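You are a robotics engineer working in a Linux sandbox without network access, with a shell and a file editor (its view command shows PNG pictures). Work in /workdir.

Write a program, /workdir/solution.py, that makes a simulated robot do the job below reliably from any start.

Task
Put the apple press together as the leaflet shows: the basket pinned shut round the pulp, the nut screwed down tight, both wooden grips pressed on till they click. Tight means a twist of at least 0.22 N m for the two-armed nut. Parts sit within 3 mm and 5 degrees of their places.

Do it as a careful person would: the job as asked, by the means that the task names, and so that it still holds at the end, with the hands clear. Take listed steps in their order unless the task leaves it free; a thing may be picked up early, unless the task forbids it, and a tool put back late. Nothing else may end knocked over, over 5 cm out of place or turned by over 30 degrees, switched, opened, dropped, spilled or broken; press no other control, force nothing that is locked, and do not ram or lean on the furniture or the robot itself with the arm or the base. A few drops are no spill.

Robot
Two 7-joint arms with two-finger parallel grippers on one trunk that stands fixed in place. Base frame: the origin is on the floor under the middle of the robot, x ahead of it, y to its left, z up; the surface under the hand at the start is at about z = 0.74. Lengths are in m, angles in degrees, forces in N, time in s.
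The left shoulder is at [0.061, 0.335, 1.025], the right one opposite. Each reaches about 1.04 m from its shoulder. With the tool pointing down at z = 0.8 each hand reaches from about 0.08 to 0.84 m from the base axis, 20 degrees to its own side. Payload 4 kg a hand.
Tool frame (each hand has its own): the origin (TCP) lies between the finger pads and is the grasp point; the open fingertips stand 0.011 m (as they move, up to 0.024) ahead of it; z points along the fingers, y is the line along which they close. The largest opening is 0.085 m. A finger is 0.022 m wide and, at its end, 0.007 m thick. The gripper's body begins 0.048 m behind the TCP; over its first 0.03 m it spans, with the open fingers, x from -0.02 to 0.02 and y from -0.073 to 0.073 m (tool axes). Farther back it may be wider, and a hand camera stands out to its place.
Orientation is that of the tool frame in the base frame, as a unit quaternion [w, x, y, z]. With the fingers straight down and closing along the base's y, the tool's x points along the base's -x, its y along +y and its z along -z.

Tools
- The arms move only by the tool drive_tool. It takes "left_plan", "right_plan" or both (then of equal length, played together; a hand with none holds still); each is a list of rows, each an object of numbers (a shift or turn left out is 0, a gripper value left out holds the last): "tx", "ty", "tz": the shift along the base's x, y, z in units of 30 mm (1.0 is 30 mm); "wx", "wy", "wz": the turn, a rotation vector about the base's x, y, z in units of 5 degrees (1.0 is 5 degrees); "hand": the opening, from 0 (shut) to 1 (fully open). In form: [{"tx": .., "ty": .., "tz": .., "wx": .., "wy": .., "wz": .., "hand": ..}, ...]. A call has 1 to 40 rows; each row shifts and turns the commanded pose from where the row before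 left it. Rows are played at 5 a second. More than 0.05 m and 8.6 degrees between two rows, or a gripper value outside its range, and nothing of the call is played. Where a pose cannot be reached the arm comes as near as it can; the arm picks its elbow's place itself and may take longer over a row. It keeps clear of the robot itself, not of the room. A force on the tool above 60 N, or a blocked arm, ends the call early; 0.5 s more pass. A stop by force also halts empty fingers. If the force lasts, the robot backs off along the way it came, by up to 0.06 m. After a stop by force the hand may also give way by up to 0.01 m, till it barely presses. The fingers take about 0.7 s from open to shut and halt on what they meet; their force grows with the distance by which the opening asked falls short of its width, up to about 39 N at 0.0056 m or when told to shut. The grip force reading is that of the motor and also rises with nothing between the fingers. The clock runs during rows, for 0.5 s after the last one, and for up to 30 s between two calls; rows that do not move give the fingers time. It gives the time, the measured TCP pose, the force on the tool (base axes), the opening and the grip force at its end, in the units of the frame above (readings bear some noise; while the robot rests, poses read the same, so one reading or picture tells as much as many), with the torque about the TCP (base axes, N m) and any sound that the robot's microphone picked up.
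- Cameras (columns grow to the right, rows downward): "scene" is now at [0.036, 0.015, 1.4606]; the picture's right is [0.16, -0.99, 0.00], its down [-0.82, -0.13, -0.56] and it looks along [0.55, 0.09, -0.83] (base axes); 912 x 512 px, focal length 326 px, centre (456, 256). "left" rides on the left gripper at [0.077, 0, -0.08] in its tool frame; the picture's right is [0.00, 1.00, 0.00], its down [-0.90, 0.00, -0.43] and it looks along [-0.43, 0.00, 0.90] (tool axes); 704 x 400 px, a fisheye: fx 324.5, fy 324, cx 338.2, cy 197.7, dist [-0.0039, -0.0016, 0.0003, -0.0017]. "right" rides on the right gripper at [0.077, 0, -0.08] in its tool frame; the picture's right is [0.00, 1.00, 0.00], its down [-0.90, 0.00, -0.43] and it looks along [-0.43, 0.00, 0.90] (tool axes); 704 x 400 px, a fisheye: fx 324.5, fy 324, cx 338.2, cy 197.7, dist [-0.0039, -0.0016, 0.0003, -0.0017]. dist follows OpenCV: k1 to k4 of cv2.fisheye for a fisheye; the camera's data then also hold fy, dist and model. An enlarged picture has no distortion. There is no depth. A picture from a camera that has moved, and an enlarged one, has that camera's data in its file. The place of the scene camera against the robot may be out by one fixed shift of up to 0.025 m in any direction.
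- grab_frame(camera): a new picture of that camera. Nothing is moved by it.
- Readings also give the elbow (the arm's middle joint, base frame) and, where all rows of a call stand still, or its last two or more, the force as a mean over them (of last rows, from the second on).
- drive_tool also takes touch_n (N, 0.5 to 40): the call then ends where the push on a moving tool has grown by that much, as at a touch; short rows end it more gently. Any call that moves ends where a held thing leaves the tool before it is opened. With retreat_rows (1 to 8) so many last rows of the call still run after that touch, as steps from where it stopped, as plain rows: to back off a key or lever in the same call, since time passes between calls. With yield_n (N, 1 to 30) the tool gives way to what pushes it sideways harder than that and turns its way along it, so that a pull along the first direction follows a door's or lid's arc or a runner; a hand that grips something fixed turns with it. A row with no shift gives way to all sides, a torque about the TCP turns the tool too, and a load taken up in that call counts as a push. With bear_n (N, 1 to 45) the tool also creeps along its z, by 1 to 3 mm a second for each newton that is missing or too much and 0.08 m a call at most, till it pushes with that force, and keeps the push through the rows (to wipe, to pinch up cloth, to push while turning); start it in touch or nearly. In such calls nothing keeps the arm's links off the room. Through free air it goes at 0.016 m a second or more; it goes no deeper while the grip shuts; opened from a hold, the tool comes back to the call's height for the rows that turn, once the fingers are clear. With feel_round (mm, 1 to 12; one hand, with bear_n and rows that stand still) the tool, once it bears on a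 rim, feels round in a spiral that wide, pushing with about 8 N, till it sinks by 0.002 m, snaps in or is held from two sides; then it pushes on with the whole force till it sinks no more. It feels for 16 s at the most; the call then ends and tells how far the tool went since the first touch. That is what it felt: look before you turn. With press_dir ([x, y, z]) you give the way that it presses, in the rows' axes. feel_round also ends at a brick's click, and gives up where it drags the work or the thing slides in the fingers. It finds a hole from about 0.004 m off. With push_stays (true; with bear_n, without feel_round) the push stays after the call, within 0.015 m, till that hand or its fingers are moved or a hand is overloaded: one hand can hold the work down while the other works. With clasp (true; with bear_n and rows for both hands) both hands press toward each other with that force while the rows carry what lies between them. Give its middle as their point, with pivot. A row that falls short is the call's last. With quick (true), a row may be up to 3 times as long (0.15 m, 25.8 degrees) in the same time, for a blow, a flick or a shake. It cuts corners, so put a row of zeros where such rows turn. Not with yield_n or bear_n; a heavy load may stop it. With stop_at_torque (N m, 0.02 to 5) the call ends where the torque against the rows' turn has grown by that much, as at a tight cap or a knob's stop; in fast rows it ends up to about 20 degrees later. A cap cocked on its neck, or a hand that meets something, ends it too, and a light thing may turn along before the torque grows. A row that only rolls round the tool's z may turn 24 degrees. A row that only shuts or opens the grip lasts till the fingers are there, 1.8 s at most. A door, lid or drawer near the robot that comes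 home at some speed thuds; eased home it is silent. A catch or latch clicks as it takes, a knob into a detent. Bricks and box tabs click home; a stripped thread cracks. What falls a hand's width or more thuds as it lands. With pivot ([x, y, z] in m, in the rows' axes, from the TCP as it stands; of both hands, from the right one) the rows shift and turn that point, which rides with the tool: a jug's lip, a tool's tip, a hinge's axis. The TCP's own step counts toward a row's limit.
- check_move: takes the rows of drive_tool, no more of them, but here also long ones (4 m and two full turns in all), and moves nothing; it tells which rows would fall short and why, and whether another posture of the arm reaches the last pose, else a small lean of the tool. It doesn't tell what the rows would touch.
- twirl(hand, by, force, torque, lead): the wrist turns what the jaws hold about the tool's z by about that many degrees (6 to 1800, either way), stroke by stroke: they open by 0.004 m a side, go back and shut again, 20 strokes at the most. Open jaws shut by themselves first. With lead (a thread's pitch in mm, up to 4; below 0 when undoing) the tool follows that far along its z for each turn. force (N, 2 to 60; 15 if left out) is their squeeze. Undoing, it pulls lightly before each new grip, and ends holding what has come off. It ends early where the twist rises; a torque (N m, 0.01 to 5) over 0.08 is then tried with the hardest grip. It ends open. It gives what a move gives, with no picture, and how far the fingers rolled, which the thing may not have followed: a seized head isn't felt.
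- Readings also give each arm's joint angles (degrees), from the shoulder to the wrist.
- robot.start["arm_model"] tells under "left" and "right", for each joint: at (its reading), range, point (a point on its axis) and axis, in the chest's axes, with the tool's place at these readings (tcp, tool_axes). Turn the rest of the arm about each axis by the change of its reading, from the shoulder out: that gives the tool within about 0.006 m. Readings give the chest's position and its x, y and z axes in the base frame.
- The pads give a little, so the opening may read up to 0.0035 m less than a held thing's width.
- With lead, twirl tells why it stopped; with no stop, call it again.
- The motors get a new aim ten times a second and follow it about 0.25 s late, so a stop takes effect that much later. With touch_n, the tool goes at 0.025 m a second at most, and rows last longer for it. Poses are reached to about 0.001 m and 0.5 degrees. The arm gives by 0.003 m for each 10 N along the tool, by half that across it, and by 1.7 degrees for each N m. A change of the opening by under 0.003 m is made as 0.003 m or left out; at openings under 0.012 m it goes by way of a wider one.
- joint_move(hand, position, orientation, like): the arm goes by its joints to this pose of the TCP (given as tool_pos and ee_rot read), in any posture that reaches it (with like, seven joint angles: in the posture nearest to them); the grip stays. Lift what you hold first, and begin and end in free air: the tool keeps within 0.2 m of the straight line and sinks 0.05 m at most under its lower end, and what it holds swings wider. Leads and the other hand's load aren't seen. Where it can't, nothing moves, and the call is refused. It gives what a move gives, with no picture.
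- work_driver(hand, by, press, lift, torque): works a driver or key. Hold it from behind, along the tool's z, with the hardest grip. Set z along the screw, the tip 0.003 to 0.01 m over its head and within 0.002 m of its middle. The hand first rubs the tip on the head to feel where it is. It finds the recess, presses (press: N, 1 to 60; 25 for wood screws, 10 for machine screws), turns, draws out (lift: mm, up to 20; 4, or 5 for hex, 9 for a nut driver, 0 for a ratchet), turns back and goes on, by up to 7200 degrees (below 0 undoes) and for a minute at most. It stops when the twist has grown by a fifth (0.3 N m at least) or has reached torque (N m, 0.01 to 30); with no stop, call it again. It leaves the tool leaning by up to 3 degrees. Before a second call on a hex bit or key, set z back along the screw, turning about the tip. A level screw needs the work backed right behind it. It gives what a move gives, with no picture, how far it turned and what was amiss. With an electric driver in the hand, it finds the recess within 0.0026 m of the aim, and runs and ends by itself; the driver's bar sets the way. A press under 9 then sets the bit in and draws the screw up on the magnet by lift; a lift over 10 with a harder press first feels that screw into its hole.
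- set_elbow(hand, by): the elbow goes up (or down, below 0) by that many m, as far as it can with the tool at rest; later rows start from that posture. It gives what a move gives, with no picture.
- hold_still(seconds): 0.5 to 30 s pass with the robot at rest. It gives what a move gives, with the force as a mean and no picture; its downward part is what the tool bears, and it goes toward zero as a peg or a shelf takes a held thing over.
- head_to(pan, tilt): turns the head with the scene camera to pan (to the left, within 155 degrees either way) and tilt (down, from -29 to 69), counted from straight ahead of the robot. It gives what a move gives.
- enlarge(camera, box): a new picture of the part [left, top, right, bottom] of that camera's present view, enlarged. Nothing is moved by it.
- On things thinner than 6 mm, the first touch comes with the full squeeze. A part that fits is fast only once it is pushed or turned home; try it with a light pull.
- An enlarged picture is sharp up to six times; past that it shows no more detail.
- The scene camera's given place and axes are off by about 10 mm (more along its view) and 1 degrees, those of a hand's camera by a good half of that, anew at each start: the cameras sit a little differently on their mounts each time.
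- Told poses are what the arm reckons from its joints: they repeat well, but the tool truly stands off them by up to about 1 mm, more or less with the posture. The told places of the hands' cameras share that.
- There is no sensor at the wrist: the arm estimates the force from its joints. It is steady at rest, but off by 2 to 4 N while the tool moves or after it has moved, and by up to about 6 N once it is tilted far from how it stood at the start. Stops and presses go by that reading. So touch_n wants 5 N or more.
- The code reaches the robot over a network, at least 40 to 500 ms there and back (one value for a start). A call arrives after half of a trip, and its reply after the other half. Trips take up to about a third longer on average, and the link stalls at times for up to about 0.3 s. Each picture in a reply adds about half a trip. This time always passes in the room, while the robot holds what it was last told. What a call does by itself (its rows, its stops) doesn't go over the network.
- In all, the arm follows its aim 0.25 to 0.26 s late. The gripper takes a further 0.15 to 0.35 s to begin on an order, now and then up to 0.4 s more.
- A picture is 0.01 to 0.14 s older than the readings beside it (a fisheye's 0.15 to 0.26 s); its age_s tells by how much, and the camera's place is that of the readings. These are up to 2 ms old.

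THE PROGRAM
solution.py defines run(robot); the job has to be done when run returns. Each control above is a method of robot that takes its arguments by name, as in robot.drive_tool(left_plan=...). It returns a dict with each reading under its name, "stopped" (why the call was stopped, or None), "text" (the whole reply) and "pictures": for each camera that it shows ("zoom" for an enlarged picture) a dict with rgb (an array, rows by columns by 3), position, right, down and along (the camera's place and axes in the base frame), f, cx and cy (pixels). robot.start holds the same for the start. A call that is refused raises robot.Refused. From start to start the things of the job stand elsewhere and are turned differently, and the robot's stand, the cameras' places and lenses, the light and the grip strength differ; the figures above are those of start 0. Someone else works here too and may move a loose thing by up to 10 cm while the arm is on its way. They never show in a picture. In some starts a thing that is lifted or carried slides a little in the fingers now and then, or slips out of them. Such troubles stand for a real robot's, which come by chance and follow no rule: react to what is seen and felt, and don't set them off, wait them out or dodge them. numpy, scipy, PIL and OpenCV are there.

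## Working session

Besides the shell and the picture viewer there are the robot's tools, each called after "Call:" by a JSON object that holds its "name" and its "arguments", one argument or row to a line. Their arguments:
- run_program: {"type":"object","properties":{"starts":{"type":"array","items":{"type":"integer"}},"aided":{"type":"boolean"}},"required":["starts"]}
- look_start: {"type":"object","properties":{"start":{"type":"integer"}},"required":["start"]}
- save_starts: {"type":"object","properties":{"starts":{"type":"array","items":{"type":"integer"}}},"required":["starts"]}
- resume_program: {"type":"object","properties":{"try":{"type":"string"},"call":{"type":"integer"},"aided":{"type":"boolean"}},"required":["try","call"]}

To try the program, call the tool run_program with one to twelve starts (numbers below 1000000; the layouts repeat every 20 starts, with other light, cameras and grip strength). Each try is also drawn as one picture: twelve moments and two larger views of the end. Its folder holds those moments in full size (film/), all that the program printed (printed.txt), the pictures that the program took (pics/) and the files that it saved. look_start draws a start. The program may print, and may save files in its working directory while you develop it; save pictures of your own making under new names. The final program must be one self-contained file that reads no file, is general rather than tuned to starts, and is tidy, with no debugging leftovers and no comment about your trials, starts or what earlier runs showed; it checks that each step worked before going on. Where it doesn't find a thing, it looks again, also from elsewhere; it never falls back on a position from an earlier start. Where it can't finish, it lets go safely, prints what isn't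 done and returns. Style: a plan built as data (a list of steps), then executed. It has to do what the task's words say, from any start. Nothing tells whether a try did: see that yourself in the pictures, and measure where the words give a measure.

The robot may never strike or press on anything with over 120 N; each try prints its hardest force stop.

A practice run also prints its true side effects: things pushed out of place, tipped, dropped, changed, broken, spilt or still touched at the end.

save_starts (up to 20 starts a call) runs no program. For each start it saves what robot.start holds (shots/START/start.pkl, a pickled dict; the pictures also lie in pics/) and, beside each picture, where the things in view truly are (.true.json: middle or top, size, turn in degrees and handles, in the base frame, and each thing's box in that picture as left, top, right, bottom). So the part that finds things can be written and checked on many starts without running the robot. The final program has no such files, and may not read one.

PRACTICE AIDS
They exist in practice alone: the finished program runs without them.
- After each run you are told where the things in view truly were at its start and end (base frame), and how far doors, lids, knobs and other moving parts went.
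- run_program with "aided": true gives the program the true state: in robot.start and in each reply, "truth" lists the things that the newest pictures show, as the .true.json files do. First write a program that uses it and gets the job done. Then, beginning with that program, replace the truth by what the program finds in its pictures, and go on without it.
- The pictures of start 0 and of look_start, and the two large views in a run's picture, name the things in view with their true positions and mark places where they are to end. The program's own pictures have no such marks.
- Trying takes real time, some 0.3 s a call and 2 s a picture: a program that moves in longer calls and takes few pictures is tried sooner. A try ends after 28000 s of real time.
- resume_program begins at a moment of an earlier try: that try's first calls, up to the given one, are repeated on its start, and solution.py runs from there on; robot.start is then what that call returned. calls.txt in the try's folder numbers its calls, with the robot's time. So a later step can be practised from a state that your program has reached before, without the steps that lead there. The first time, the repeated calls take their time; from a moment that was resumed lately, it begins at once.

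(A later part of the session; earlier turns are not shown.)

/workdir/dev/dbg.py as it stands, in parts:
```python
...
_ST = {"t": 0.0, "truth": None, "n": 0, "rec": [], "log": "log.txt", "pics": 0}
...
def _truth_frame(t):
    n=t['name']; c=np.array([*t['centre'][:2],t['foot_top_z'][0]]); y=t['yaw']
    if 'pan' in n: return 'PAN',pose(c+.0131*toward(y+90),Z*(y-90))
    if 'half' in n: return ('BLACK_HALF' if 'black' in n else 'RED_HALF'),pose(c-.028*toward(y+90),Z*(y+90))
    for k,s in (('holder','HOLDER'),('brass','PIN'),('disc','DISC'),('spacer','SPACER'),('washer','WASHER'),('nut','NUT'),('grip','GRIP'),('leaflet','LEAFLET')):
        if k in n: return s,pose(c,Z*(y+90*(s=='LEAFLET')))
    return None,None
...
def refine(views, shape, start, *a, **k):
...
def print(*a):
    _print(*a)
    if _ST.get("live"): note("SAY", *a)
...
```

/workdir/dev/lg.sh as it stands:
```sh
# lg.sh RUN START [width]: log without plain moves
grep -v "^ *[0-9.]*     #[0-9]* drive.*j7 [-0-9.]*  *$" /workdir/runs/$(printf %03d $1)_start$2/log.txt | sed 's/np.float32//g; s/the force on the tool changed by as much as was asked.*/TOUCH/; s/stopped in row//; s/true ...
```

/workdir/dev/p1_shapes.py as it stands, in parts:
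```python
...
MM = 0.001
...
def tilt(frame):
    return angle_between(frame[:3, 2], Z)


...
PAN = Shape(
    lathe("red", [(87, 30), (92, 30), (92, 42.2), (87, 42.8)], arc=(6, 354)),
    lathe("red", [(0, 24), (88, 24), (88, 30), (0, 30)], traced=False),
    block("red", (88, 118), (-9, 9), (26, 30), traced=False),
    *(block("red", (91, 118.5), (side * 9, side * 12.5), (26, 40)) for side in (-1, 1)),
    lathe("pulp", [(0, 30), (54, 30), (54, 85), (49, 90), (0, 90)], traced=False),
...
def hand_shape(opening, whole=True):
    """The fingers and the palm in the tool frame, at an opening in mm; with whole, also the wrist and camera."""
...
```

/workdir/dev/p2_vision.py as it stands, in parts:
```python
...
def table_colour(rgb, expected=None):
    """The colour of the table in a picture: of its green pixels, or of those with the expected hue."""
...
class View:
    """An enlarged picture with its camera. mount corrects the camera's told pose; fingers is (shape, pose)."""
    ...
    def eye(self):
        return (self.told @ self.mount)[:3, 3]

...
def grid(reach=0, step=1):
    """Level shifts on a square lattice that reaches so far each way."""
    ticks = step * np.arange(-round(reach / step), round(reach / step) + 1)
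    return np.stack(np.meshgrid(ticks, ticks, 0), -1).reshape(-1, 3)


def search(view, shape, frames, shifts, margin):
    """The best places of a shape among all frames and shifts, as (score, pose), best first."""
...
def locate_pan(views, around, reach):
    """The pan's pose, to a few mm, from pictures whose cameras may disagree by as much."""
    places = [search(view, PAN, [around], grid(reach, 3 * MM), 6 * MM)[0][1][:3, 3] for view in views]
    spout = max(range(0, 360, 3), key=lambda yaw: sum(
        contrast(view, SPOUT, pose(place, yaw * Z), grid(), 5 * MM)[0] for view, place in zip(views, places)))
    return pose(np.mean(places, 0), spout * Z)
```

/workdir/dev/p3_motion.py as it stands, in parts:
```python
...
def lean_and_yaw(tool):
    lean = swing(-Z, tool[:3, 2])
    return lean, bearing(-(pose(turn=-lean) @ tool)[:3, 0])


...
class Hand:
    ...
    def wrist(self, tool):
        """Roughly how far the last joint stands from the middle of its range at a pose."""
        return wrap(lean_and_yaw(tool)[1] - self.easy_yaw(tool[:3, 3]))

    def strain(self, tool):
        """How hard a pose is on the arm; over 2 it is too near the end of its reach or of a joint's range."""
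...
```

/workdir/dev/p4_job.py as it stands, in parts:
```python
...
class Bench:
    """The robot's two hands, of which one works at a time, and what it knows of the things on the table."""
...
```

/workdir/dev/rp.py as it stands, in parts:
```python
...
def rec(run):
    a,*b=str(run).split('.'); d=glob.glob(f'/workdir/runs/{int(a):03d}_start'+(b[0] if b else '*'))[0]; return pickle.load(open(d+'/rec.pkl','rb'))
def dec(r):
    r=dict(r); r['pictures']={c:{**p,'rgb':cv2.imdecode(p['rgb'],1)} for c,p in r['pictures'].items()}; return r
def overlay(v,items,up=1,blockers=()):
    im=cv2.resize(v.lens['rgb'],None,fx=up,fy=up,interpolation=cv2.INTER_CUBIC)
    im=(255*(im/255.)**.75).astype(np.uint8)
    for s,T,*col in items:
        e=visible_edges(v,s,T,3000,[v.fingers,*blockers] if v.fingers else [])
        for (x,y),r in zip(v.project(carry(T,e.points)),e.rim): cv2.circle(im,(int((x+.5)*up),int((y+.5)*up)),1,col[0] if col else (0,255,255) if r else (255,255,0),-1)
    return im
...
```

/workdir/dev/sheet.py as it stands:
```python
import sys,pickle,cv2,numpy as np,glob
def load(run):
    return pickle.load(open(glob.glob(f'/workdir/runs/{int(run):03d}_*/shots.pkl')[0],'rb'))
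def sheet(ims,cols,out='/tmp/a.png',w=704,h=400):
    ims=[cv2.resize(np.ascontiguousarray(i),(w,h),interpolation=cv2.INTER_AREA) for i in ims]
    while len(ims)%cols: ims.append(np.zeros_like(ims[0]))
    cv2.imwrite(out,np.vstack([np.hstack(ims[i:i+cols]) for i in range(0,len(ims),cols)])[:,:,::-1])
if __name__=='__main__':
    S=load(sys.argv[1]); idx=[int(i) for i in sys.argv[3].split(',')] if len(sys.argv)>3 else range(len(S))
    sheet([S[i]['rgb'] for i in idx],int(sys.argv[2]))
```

```bash
cd /workdir/dev; cat > t12.py <<'E'
from rp import *
st,R=rec(sys.argv[1]); a,b=int(sys.argv[2]),int(sys.argv[3])
import types
B=Bench(types.SimpleNamespace(start=st))
print(st['right_joint angles'],st['left_joint angles'])
for i,(name,k,r) in enumerate(R[:b]):
    if name!='drive_tool' or i+1<a: continue
    side='left' if 'left_plan' in k else 'right'; h=B.hands[side]; h.readings.update(r); T=h.tool
    print(i+1,side[0],len(k[side+'_plan']),np.round(T[:3,3]*1000),'yaw %.0f lean %.0f wrist %.0f strain %.1f'%(lean_and_yaw(T)[1],180-tilt(T),h.wrist(T),h.strain(T)),r[side+'_joint angles'],r[side+'_elbow'],[l[55:260] for l in r['text'].split('\n') if 'reach' in l])
E
python t12.py 16.7 0 24; python t12.py 16.7 80 100 | cut -c1-200; cd ..;  sh dev/lg.sh 16 12 170 | sed -n '/STEP set_on (.first grip/,/STEP set_on (.second grip/p' | grep -v "fit #.*PAN\|TRUTH" | head -50
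```

```text
[-38.3, 19.3, -75.2, 90.3, 18.7, 84.8, 142.2] [8.0, 19.3, -27.4, 85.3, 9.0, 77.6, 144.0]
1 r 30 [ 329. -480. 1100.] yaw 160 lean 0 wrist 8 strain 0.0 [-66.3, 0.5, -36.8, 96.2, 0.3, 83.3, 9.4] [0.054, -0.3331, 1.446] []
2 l 26 [ 452.  125. 1084.] yaw 152 lean 14 wrist 0 strain 0.0 [21.2, 8.2, -7.0, 92.4, 0.9, 65.6, -0.3] [0.1169, 0.3141, 1.4412] []
4 l 19 [ 330.  600. 1100.] yaw -150 lean 0 wrist -15 strain 0.0 [-20.6, 9.8, 29.9, 86.9, -4.6, 84.8, 20.8] [0.128, 0.3622, 1.4388] []
5 r 26 [ 515.   96. 1099.] yaw 125 lean 0 wrist -99 strain 10.4 [40.6, 56.0, -37.7, 8.7, 34.6, 117.0, -101.9] [0.3281, -0.1101, 1.2631] ['an: row 20 (row 20: joint 6 at its end (1 is at the shoulder); short by 0.025 m and 1.0 degrees)']
7 r 18 [496. 104. 966.] yaw -177 lean 25 wrist -42 strain 0.0 [32.4, 40.4, -40.0, 78.3, 52.2, 64.7, -81.1] [0.2912, -0.191, 1.348] []
9 r 19 [527.  71. 965.] yaw -97 lean 25 wrist 42 strain 0.0 [-2.4, 56.2, -76.2, 77.6, 47.7, 61.4, 15.5] [0.406, -0.3549, 1.2641] []
11 r 15 [546.  96. 990.] yaw -37 lean 0 wrist 102 strain 1.3 [27.5, 62.6, -70.3, 32.9, 58.9, 103.0, 83.9] [0.3931, -0.1671, 1.2239] []
13 r 28 [ 544.   95. 1072.] yaw -37 lean 0 wrist 101 strain 9.6 [40.2, 61.2, -64.0, 3.6, 62.2, 116.8, 99.4] [0.345, -0.101, 1.233] ['an: row 4 (row 4: joint 4, 6 at its end (1 is at the shoulder); short by 0.029 m and 0.0 degrees)']
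14 l 18 [ 453.  134. 1094.] yaw 155 lean 21 wrist 2 strain 0.0 [16.5, 3.4, -7.8, 97.9, -3.4, 58.6, 2.4] [0.084, 0.328, 1.445] []
16 l 12 [ 444.  384. 1074.] yaw -174 lean 8 wrist -1 strain 0.0 [0.7, 4.9, 7.3, 96.9, 2.1, 70.3, 0.4] [0.0972, 0.335, 1.4439] []
18 l 12 [ 330.  600. 1100.] yaw -150 lean 0 wrist -15 strain 0.0 [-23.8, 9.7, 26.2, 86.6, -4.2, 85.0, 20.1] [0.1252, 0.3651, 1.4388] []
19 r 22 [ 543.   94. 1075.] yaw -37 lean 0 wrist 101 strain 9.9 [41.0, 61.3, -63.5, 1.8, 62.5, 117.5, 100.3] [0.342, -0.0969, 1.2322] ['an: row 1 (row 1: joint 4, 6 at its end (1 is at the shoulder); short by 0.008 m and 0.0 degrees)']
21 r 25 [ 543.   94. 1079.] yaw -37 lean 1 wrist 102 strain 9.9 [41.2, 61.0, -63.3, 1.1, 62.6, 117.8, 100.7] [0.341, -0.096, 1.234] ['an: row 1 (row 1: joint 4, 6 at its end (1 is at the shoulder); short by 0.021 m and 0.0 degrees)']
22 l 20 [ 581.  187. 1104.] yaw 164 lean 13 wrist 0 strain 0.0 [13.0, 21.8, -1.2, 70.0, -2.1, 75.1, 1.7] [0.214, 0.3002, 1.415] ['n: row 16 (row 16: the arm would meet the other arm; short by 0.025 m and 2.0 degrees)']
24 l 18 [ 327.  584. 1096.] yaw -150 lean 1 wrist -14 strain 0.0 [-22.3, 7.8, 24.1, 89.4, -2.0, 83.8, 16.9] [0.1131, 0.358, 1.4408] []
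[-38.3, 19.3, -75.2, 90.3, 18.7, 84.8, 142.2] [8.0, 19.3, -27.4, 85.3, 9.0, 77.6, 144.0]
81 r 30 [ 544.   93. 1074.] yaw -20 lean 0 wrist 119 strain 10.2 [40.4, 61.5, -78.9, 3.5, 77.2, 117.6, 116.3] [0.346, -0.1011, 1.2311] ['an: row 4 (row 4: joint 4, 6 at its end (1 is at the shoulder);
82 l 26 [ 511.  193. 1102.] yaw 75 lean 7 wrist -87 strain 0.2 [-23.8, 46.5, -90.5, 67.4, 42.9, 101.7, 53.7] [0.331, 0.4622, 1.3191] ['n: row 19 (row 19: the arm would meet the other arm; short by 0.0
84 l 15 [ 507.  176. 1102.] yaw 86 lean 13 wrist -74 strain 0.1 [-28.8, 45.7, -92.9, 72.9, 39.9, 93.3, 41.9] [0.314, 0.483, 1.3232] ['n: row 4 (row 4: the arm would meet the other arm; short by 0.004 
86 l 25 [ 502.  162. 1104.] yaw 95 lean 16 wrist -64 strain 0.0 [-30.7, 43.2, -91.6, 75.9, 36.5, 87.6, 33.9] [0.2971, 0.4851, 1.3361] []
87 l 13 [ 454.  131. 1086.] yaw 154 lean 12 wrist 1 strain 0.0 [-24.7, 24.2, -75.4, 88.3, 28.2, 74.9, -25.8] [0.208, 0.409, 1.411] []
89 l 19 [ 550.  134. 1087.] yaw 65 lean 10 wrist -92 strain 0.3 [-11.7, 51.5, -86.0, 55.8, 46.0, 103.5, 63.6] [0.3758, 0.4068, 1.2919] ['n: row 15 (row 15: the arm would meet the other arm; short by 0
91 l 17 [496. 122. 949.] yaw 116 lean 14 wrist -38 strain 0.0 [-24.2, 44.2, -76.7, 99.3, 46.7, 59.8, 0.4] [0.319, 0.458, 1.3309] []
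93 l 18 [495.  94. 965.] yaw -160 lean 25 wrist 49 strain 0.0 [12.4, 27.7, -42.3, 100.2, 50.0, 59.8, -96.3] [0.2491, 0.2959, 1.399] []
95 l 15 [503.  92. 990.] yaw -145 lean 19 wrist 63 strain 0.1 [9.2, 28.1, -43.0, 91.7, 40.4, 65.1, -99.3] [0.2531, 0.306, 1.3978] ['n: row 5 (row 5: the arm would meet the other arm; short by 0.003 m 
97 l 15 [503.  92. 991.] yaw -145 lean 19 wrist 63 strain 0.1 [9.2, 28.0, -43.1, 91.7, 40.3, 65.2, -99.1] [0.2519, 0.3058, 1.398] ['n: row 1 (row 1: the arm would meet the other arm; short by 0.03 m a
100 l 15 [503.  92. 991.] yaw -145 lean 19 wrist 63 strain 0.1 [9.2, 28.0, -43.1, 91.7, 40.3, 65.2, -99.1] [0.2519, 0.3058, 1.398] ['n: row 1 (row 1: the arm would meet the other arm; short by 0.031 m
1627.0 STEP set_on ('first grip',) 0
1627.0   > plan first grip ('right', 'pitch 0', 'wrist -6', 'strain 0.01') cpu 0.4
1635.5   fit #799 GRIP q 0.86 [ 531.8 -236.9  739.5] yaw 6.7 tilt 0.0 d [ 0.9 -0.6 -0.4] | E [ 0.8  0.1 -0.5] yaw 92.7 tt 0
1635.5   > accept first grip True q 0.86 score 0.98 share 1.00 tilt 0 cpu 0.0
1641.4     #801 drive r [ 531.8 -236.8  775.4] yaw -173.3 lean 0.3 F [-0.1, -2.6, 1.3] w 0.0452 j7 36.8 {'touch_n': 6} 
1643.6   fit #803 GRIP q 0.94 [ 530.4 -236.2  737.9] yaw 6.4 tilt 0.6 d [-1.3  0.7 -1.6] | E [-0.6 -0.2 -2.1] yaw 92.4 tt 0
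1643.6   > see_load True [ 0.91 -0.56 37.68] cpu 0.2
1654.4   fit #806 NUT q 0.90 [388.8  90.2 898.8] yaw -131.3 tilt 0.0 d [-0.4 -0.4 -1.2] | E [-0.2  0.2 -1.2] yaw 179.7 tt 0
1654.4   fit #807 GRIP q 0.95 [354.2  50.8 961.6] yaw 48.7 tilt 0.3 d [ 0.4 -0.4 -0.1] | E [ 0.2 -0.2 -2.4] yaw 92.7 tt 0
1654.4   > see_load True [ 0.89 -0.2  37.76] cpu 0.2
1662.3     #809 drive r [355.3  51.  957. ] yaw -130.8 lean 1.3 F [0.2, -1.1, 2.6] w 0.0232 j7 22.1 {'touch_n': 6} [" 18 (right hand): TOUCH
1662.3   fit #810 GRIP q 0.92 [354.9  50.5 919.4] yaw 48.4 tilt 0.4 d [ 0.1 -0.   0.1] | E [-0.1 -0.5 -1.6] yaw 92.4 tt 1
1662.3   > see_load True [ 0.66 -0.24 37.63] cpu 0.2
1668.9   fit #814 GRIP q 0.89 [354.9  51.  917.3] yaw -133.1 tilt 0.2 d [ 0.7  0.6 -1.4] | E [-0.1  0.  -4.7] yaw -89.1 tt 0
1668.9   fit #814 GRIP q 0.89 [354.9  51.  917.3] yaw 46.9 tilt 0.2 d [ 0.7  0.6 -1.4] | E [-0.1  0.  -4.7] yaw 90.9 tt 0
1668.9   fit #814 GRIP q 0.88 [355.2  51.3 918.8] yaw 44.4 tilt 0.3 d [ 0.9  0.9 -7.9] | E [ 0.2  0.3 -3.2] yaw 88.4 tt 0
1668.9   fit #814 GRIP q 0.37 [356.1  51.  934.4] yaw 47.3 tilt 2.1 d [ 1.8  0.6 -0.4] | E [ 1.1  0.  12.4] yaw 91.3 tt 0
1668.9   > sits first grip True [-0.91  0.09 -1.45] tilt 0.2 cpu 0.7
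1668.9 STEP press_home ('first grip',) 0
1673.9   fit #817 GRIP q 0.00 [354.5  50.2 918.8] yaw 121.7 tilt 0.0 d [0. 0. 0.] | E [-0.5 -0.8 -3.2] yaw 165.7 tt 0
1673.9   fit #817 GRIP q 0.00 [354.5  50.2 918.8] yaw -133.3 tilt 0.0 d [0. 0. 0.] | E [-0.5 -0.8 -3.2] yaw -89.3 tt 0
1673.9   fit #817 GRIP q 0.00 [354.5  50.2 926.8] yaw -133.3 tilt 0.0 d [0. 0. 0.] | E [-0.5 -0.8  4.8] yaw -89.3 tt 0
1673.9   fit #817 GRIP q 0.00 [354.5  50.2 934.8] yaw -133.3 tilt 0.0 d [0. 0. 0.] | E [-0.5 -0.8 12.8] yaw -89.3 tt 0
1673.9   > sits first grip False [-0.91  0.09 -1.45] tilt 0.2 cpu 0.4
1673.9 SAY Setback: the first grip isn't on its stud.
1673.9 STEP press_home ('first grip',) 1
1677.9   fit #820 GRIP q 0.00 [354.1  50.5 918.8] yaw 31.5 tilt 0.0 d [0. 0. 0.] | E [-0.9 -0.5 -3.2] yaw 75.5 tt 0
1677.9   fit #820 GRIP q 0.00 [354.1  50.5 918.8] yaw -133.5 tilt 0.0 d [0. 0. 0.] | E [-0.9 -0.5 -3.2] yaw -89.5 tt 0
1677.9   fit #820 GRIP q 0.00 [354.1  50.5 926.8] yaw -133.5 tilt 0.0 d [0. 0. 0.] | E [-0.9 -0.5  4.8] yaw -89.5 tt 0
1677.9   fit #820 GRIP q 0.00 [354.1  50.5 934.8] yaw -133.5 tilt 0.0 d [0. 0. 0.] | E [-0.9 -0.5 12.8] yaw -89.5 tt 0
1677.9   > sits first grip False [-0.91  0.09 -1.45] tilt 0.2 cpu 0.4
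1677.9 SAY Setback: the first grip isn't on its stud.
1677.9 STEP press_home ('first grip',) 2
1682.4   fit #823 GRIP q 0.87 [355.   50.8 918.5] yaw -133.5 tilt 0.2 d [ 1.3  0.2 -0.3] | E [-0.  -0.2 -3.5] yaw -89.5 tt 0
1682.4   fit #823 GRIP q 0.87 [355.   50.8 918.5] yaw -133.5 tilt 0.2 d [ 1.3  0.2 -0.3] | E [-0.  -0.2 -3.5] yaw -89.5 tt 0
1682.4   fit #823 GRIP q 0.87 [355.5  53.2 926.2] yaw -130.7 tilt 0.7 d [ 1.8  2.6 -0.6] | E [0.5 2.2 4.2] yaw -86.7 tt 0
1682.4   fit #823 GRIP q 0.87 [356.4  54.8 933.7] yaw -133.3 tilt 1.4 d [ 2.7  4.1 -1. ] | E [ 1.4  3.8 11.7] yaw -89.3 tt 0
1682.4   > sits first grip True [-0.96  0.83 -0.29] tilt 0.2 cpu 0.6
1691.4     #825 drive r [353.6  51.2 986.1] yaw -131.8 lean 0.3 F [1.1, -2.0, -0.1] w 0.0 j7 20.3 {'touch_n': 18} ['heard: snap', " 20 (right hand): TOUCH
1693.0 STEP set_on ('second grip',) 0
```

```bash
cd /workdir/dev; cat > t13.py <<'E'
from rp import *
from rp import _truth_frame,_ST
import types
def views_of(run,ns):
    st,R=rec(run); B=Bench(types.SimpleNamespace(start=st)); V=[]
    for i,(name,k,r) in enumerate(R[:max(ns)]):
        B.hands['left'].readings.update(r)
        if r.get('truth'): _ST['truth']=r['truth']
        if i+1 in ns:
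            h=B.hands[k['camera']]; p=dec(r)['pictures']['zoom']
            V.append(View(p,np.eye(4),table_colour(p['rgb'],h.table),(hand_shape(round(h.opening/MM),False),h.tool)))
    return V
if __name__=='__main__':
  for ns in ([6,8,10,12],[74,76,78,80]):
    V=views_of('16.7',ns); T=[_truth_frame(t)[1] for t in _ST['truth'] if 'pan' in t['name']][0]
    S=locate_pan(V,T,.03); print(S[:3,3]-T[:3,3],[np.round((search(v,PAN,[T],grid(.03,.003),.006)[0][1]-T)[:2,3]*1000) for v in V])
    for st in (S,T):
      for reach in (6,12,20):
        f=refine(V,PAN,st,(10,10,.3,0,0,3),reach=reach*MM,mount_spread=(6,6,12,1,1,1))
        print(reach,'%.2f'%f.quality,(f.frame-T)[:3,3]*1000,f.change[:3,3]*1000,Rotation.from_matrix(f.change[:3,:3]).as_rotvec(degrees=True))
    if ns[0]==6:
        f=refine(V,PAN,S,(10,10,.3,0,0,3),reach=12*MM,mount_spread=(6,6,12,1,1,1)); ims=[]
        for v in V:
            w=copy(v); w.mount=f.change; ims.append(overlay(w,[(PAN,f.frame)]))
        sheet(ims,2,w=600,h=600)
E
rm -f /tmp/a.png; python t13.py
```

```text
[0. 0. 0.] [array([15.,  3.]), array([ 9., 12.]), array([-6.,  6.]), array([-6., -3.])]
6 0.42 [ 2.25  2.95 -0.01] [ 0.14 -0.55 -5.2 ] [-0.74  0.76  0.1 ]
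12 0.50 [1.44 0.01 0.  ] [6.84 3.37 0.11] [-0.45  0.47  0.5 ]
20 0.77 [ 1.26  0.27 -0.46] [10.79  1.06  8.37] [-0.71  0.07  0.28]
6 0.40 [ 0.2  -0.41  0.02] [-0.    0.43 -3.99] [-0.53  0.79  0.53]
12 0.50 [ 1.26 -0.47 -0.05] [ 6.43  2.89 -0.36] [-0.52  0.51  0.52]
20 0.77 [ 1.26  0.27 -0.45] [10.79  1.05  8.37] [-0.71  0.07  0.28]
[-0.01 -0.    0.  ] [array([-9., -9.]), array([3., 9.]), array([-9.,  0.]), array([-6., -9.])]
6 0.47 [-4.14 -1.8  -0.02] [ 2.66  2.33 -1.84] [-0.16  0.31  0.65]
12 0.80 [ 1.17  0.49 -0.51] [10.62  1.47  8.44] [-0.6   0.08  0.5 ]
20 0.80 [ 1.17  0.49 -0.5 ] [10.62  1.47  8.44] [-0.6   0.08  0.5 ]
6 0.41 [0.03 0.14 0.01] [-1.6  -0.32 -3.77] [-0.57  1.02  0.77]
12 0.50 [ 1.14  0.22 -0.03] [ 7.8   1.74 -0.28] [-0.67  0.19  0.8 ]
20 0.80 [ 1.17  0.48 -0.5 ] [10.62  1.47  8.44] [-0.6   0.08  0.49]
```

View /tmp/a.png

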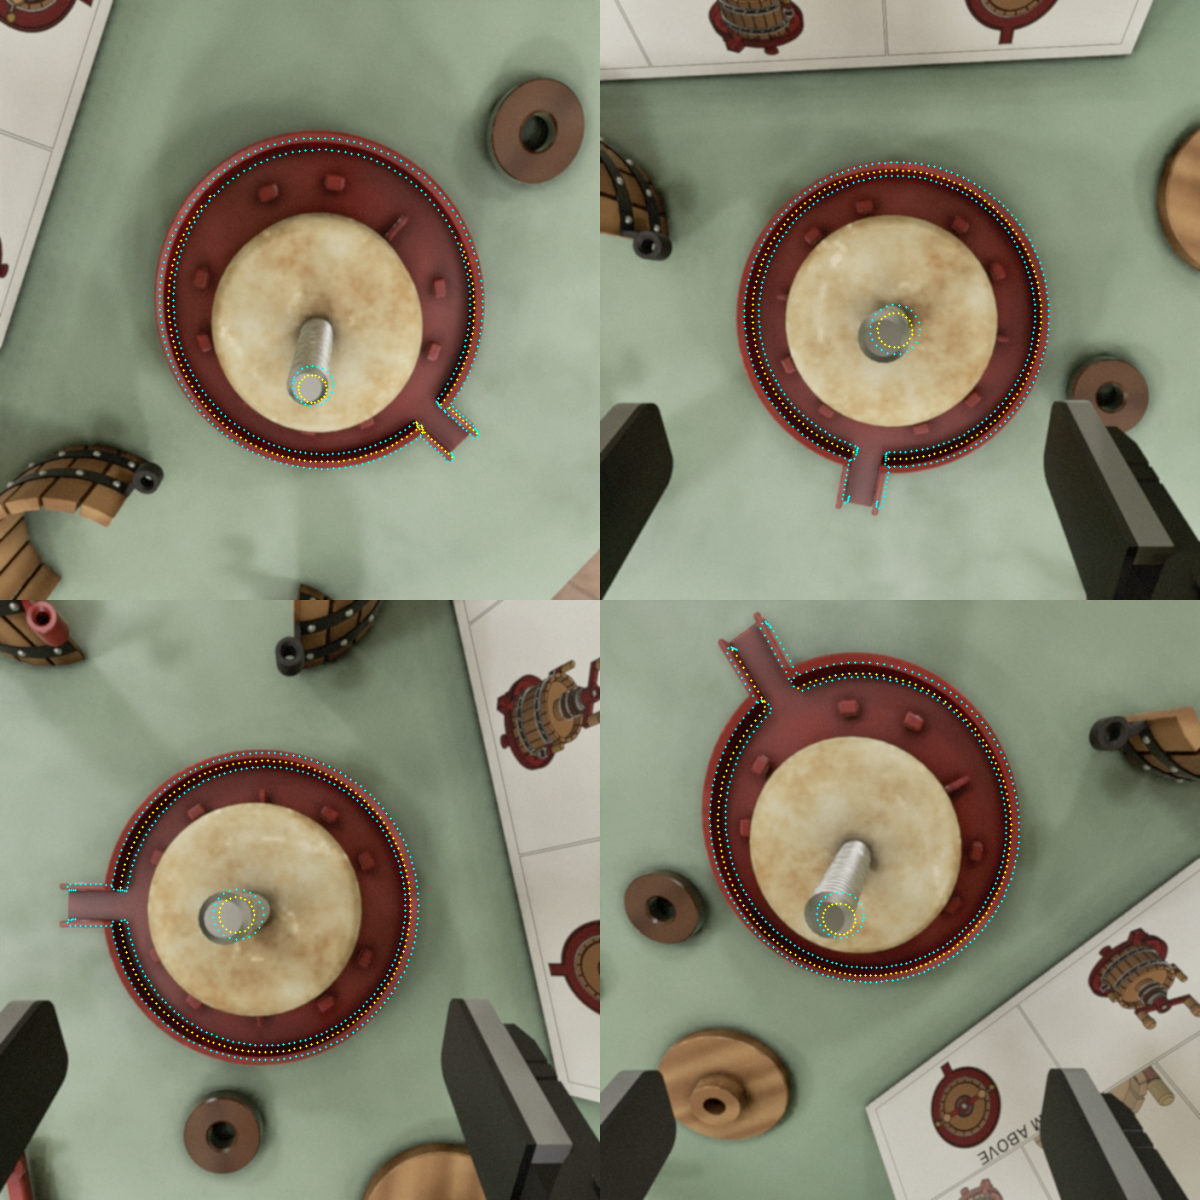

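```bash
cd /workdir/dev; ls; wc -l p*.py dbg.py; cat p1_shapes.py
```

```text
aid.py
base0.py
build.sh
d0L.npy
d0R.npy
dbg.py
e1.py
e2.py
e3.py
geo.py
lg.sh
lg2.sh
lib.py
meas.py
off.py
old
p1_shapes.py
p2_vision.py
p3_motion.py
p4_job.py
rp.py
sheet.py
t.py
t1.py
t10.py
t11.py
t12.py
t13.py
t2.py
t3.py
t4.py
t5.py
t6.py
t7.py
t8.py
t9.py
tr.py
  240 p1_shapes.py
  220 p2_vision.py
  191 p3_motion.py
  611 p4_job.py
   83 dbg.py
 1345 total
"""Puts the apple press together as its leaflet shows.

Every part is known by its shape and colours. The hand cameras find the parts by these models, on
the table, in the fingers and on the press. PLAN, at the end of the file, lists the leaflet's steps.
Lengths are in m and angles in degrees, unless a name or a comment says otherwise.
"""
from copy import copy
from dataclasses import dataclass
from functools import cache
from itertools import pairwise

import cv2
import numpy as np
from scipy.spatial import cKDTree
from scipy.spatial.transform import Rotation

MM = 0.001
TABLE = 0.74
X, Y, Z = np.eye(3)


# ---------------------------------------------------------------------------------------- poses

def pose(place=(0, 0, 0), turn=(0, 0, 0)):
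    """A 4 x 4 pose from a place and a rotation vector."""
    result = np.eye(4)
    result[:3, :3] = Rotation.from_rotvec(np.asarray(turn, float), degrees=True).as_matrix()
    result[:3, 3] = place
    return result


def at(x, y, z, yaw=0):
    """A level pose, in mm."""
    return pose(np.array([x, y, z]) * MM, yaw * Z)


def raised(frame, by):
    return pose(by * Z) @ frame


def levelled(frame, height):
    return raised(frame, height - frame[2, 3])


def inverse(frame):
    return np.linalg.inv(frame)


def carry(frame, points):
    """Points given in a frame, as seen from outside it."""
    return np.asarray(points) @ frame[:3, :3].T + frame[:3, 3]


def unit(vectors):
    return vectors / np.maximum(np.linalg.norm(vectors, axis=-1, keepdims=True), 1e-12)


def wrap(angle):
    return (angle + 180) % 360 - 180


def bearing(vector):
    return np.degrees(np.arctan2(vector[1], vector[0]))


def toward(angle):
    return np.array([np.cos(np.radians(angle)), np.sin(np.radians(angle)), 0])


def angle_between(a, b):
    return np.degrees(np.arccos(np.clip(unit(a) @ unit(b), -1, 1)))


def swing(a, b):
    """The rotation vector that takes direction a to direction b by the shortest way."""
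    return unit(np.cross(a, b)) * angle_between(a, b)


def tilt(frame):
    return angle_between(frame[:3, 2], Z)


def apart(a, b):
    """The distance between two poses, seen from above."""
    return np.linalg.norm(a[:2, 3] - b[:2, 3])


# --------------------------------------------------------------------------------------- shapes

@dataclass
class Piece:
    """A closed solid: a cross-section (second axis of grid) swept along a path (first axis)."""
    grid: np.ndarray
    colour: str
    traced: bool = True


def capped(grid):
    """Closes both ends of an open sweep."""
    first, last = (np.broadcast_to(end.mean(0), end.shape)[None] for end in (grid[0], grid[-1]))
    return np.concatenate([first, grid, last])


def lathe(colour, profile, at=(0, 0), arc=None, traced=True):
    """A solid of revolution; profile lists (radius, height) in mm, outward and then upward."""
    radius, height = np.array(profile, float).T
    start, end = arc or (0, 360)
    count = int(np.ceil((end - start) / 360 * (8 * np.sqrt(radius.max()) if traced else 20)))
    angles = np.radians(np.linspace(start, end, count + 1))[:, None]
    grid = np.stack([at[0] + radius * np.cos(angles), at[1] + radius * np.sin(angles),
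                     height + 0 * angles], -1) * MM
    return Piece(capped(grid) if arc else grid[:-1], colour, traced)


def block(colour, xs, ys, zs, traced=True):
    """A box between the given bounds, in mm."""
    (x0, x1), (y0, y1), (z0, z1) = sorted(xs), sorted(ys), sorted(zs)
    grid = [[(x0, y, z0), (x1, y, z0), (x1, y, z1), (x0, y, z1)] for y in (y0, y1)]
    return Piece(capped(np.array(grid, float) * MM), colour, traced)


def cover(quads, spacing):
    """Points all over some faces."""
    points = []
    for a, b, c, d in quads:
        s, t = (np.linspace(0, 1, 2 + int(np.linalg.norm(side) / spacing))[:, None] for side in (b - a, d - a))
        points += [(1 - k) * (a + s * (b - a)) + k * (d + s * (c - d)) for k in t]
    points = np.concatenate(points)
    return points[np.unique(np.round(points / spacing), axis=0, return_index=True)[1]]


class Shape:
    """The faces of some pieces, points on those faces, and points along the edges between them."""

    def __init__(self, *pieces, spacing=2 * MM):
        quads, colours, edges = [], [], []
        for piece in pieces:
            a = piece.grid
            b, d = np.roll(a, -1, 0), np.roll(a, -1, 1)
            corners = np.stack([a, b, np.roll(b, -1, 1), d], 2)
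            area = np.cross(corners[:, :, 2] - a, d - b)
            real = np.linalg.norm(area, axis=2) > 1e-10
            normal = unit(area)
            quads.append(corners[real])
            colours += [piece.colour] * real.sum()
            for end, axis in ((b, 1), (d, 0)) if piece.traced else ():
                keep = real & np.roll(real, 1, axis) & (np.linalg.norm(end - a, axis=2) > 1e-6)
                for p, q, n, m in zip(a[keep], end[keep], normal[keep], np.roll(normal, 1, axis)[keep]):
                    count = max(1, round(np.linalg.norm(q - p) / spacing)) if n @ m < 0.9999 else 0
                    edges += [(p + (q - p) * (i + 0.5) / count, unit(q - p), n, m, piece.colour)
                              for i in range(count)]
        self.quads, self.colours = np.concatenate(quads), np.array(colours)
        self.normals = unit(np.cross(self.quads[:, 2] - self.quads[:, 0], self.quads[:, 3] - self.quads[:, 1]))
        self.points, self.tangents, self.left, self.right, self.edge_colours = (
            np.array([edge[i] for edge in edges]) for i in range(5))
        self.corners, self.cloud = self.quads.reshape(-1, 3), cover(self.quads, 2 * spacing)
        self.middle = (self.corners.min(0) + self.corners.max(0)) / 2
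        self.radius = np.linalg.norm(self.cloud - self.middle, axis=1).max()

    def facing(self, eye):
        return ((eye - self.quads[:, 0]) * self.normals).sum(1) > 0

    def hides(self, eye, points):
        """Which points lie behind this shape, seen from eye (all in the shape's frame)."""
        front = self.facing(eye)
        quads, normals = self.quads[front] - eye, self.normals[front]
        rays = (points - eye).astype(np.float32)
        hit = rays @ normals.T < (quads[:, 0] * normals).sum(1) - 0.3 * MM
        for i in range(4):
            hit &= rays @ np.cross(quads[:, i], quads[:, (i + 1) % 4]).T.astype(np.float32) <= 0
        return hit.any(1)


def basket_half(eye_colour, low, high):
    eye = [(3.75, low), (8, low), (8, high), (5.3, high), (3.75, high - 1.3)]
    return Shape(
        *(lathe("wood", [(56.5, 0), (64, 0), (64, 85), (56.5, 85)], arc=(a - 8.8, a + 8.8))
          for a in range(-80, 81, 20)),
        *(lathe("black", [(64, z), (65.7, z), (65.7, z + 13), (64, z + 13)], arc=(-88, 88), traced=False)
          for z in (14, 58)),
        *(lathe(eye_colour, eye, at=(0, y)) for y in (-80, 80)),
        spacing=3 * MM)


def ring(colour, radius, height, bevel):
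    return Shape(lathe(colour, [
        (9, 1.5), (10.5, 0), (radius - bevel, 0), (radius, bevel), (radius, height - bevel),
        (radius - bevel, height), (10.5, height), (9, height - 1.5)]))


# The press's x axis points along the spout, a basket half's to its middle stave, the nut's along an arm.
PAN = Shape(
    lathe("red", [(87, 30), (92, 30), (92, 42.2), (87, 42.8)], arc=(6, 354)),
    lathe("red", [(0, 24), (88, 24), (88, 30), (0, 30)], traced=False),
    block("red", (88, 118), (-9, 9), (26, 30), traced=False),
    *(block("red", (91, 118.5), (side * 9, side * 12.5), (26, 40)) for side in (-1, 1)),
    lathe("pulp", [(0, 30), (54, 30), (54, 85), (49, 90), (0, 90)], traced=False),
    lathe("steel", [(0, 90), (7.8, 90), (7.8, 177), (0, 177)], traced=False),
    lathe("steel", [(0, 177), (8, 177), (8, 178), (5.5, 181.5), (0, 181.5)]),
    spacing=3 * MM)
SPOUT = Shape(block("red", (95, 118.5), (-12.5, 12.5), (26, 40)))
BLACK_HALF = basket_half("black", 45, 58.4)
RED_HALF = basket_half("red", 59.3, 73)
PIN = Shape(
    lathe("steel", [(0, 0), (1.5, 0), (3, 3), (3, 32), (0, 32)]),
    lathe("brass", [(0, 32), (7.5, 32), (7.5, 52), (5.5, 54), (0, 54)]), spacing=1 * MM)
HOLDER = Shape(block("wood", (-25, 25), (-25, 25), (0, 36)))
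DISC = Shape(lathe("wood", [(9.2, 0), (54, 0), (54.3, 11.5), (53.5, 13), (20, 13), (20, 32), (9.2, 32)]))
SPACER = ring("brown", 25, 15, 1)
WASHER = ring("steel", 19, 8, 0.4)
NUT = Shape(
    lathe("red", [(8.3, 0), (15.5, 0), (15.5, 24), (9.4, 24), (8.3, 22.8)]),
    *(block("red", (side * 15, side * 45), (-5.8, 5.8), (9, 17)) for side in (-1, 1)),
    *(lathe("red", [(0, 10), (9, 10), (9, 19), (0, 19)], at=(x, 0)) for x in (-53, 53)),
    *(lathe("steel", [(0, 19), (4, 19), (4, 38), (2.7, 40), (0, 40)], at=(x, 0)) for x in (-53, 53)))
GRIP = Shape(lathe("wood", [(4.3, 0), (10, 0), (10, 20), (12, 25), (12, 37), (9, 42), (0, 42), (0, 21), (4.3, 21)]),
             spacing=1.5 * MM)
LEAFLET = Shape(Piece(capped(np.array(
    [[(-96, y, 0), (-94, y, 0), (40, y, 265), (38, y, 265)] for y in (-210, 210)]) * MM), "paper"), spacing=10 * MM)


def fingertip(opening):
    """How far the fingertips stand ahead of the TCP: they swing on a link as they open."""
    return np.sqrt(0.0575 ** 2 - (opening / 2 - 0.0058) ** 2) - 0.0332


@cache
def hand_shape(opening, whole=True):
    """The fingers and the palm in the tool frame, at an opening in mm; with whole, also the wrist and camera."""
    gap, tip = opening / 2, fingertip(opening * MM) / MM
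    boxes = [((-20, 20), (-40, 40), (-80, -48))]
    for side in (-1, 1):
        boxes += [((-11.5, 11.5), (side * gap, side * (gap + 8)), (tip - 20, tip)),
                  ((-13, 13), (side * gap, side * (gap + 15)), (tip - 38, tip - 18)),
                  ((-19, 19), (side * gap, side * (gap + 33)), (tip - 62, tip - 38)),
                  ((-19, 19), (side * 20, side * (62 + 0.28 * gap)), (-80, tip - 62))]
    if whole:
        boxes += [((-40, 40), (-45, 45), (-140, -78)), ((-55, 55), (-55, 55), (-330, -140)),
                  ((40, 97), (-20, 20), (-115, -82)), ((40, 100), (-62, 62), (-190, -125))]
    return Shape(*(block("black", *box, traced=False) for box in boxes), spacing=4 * MM)
```

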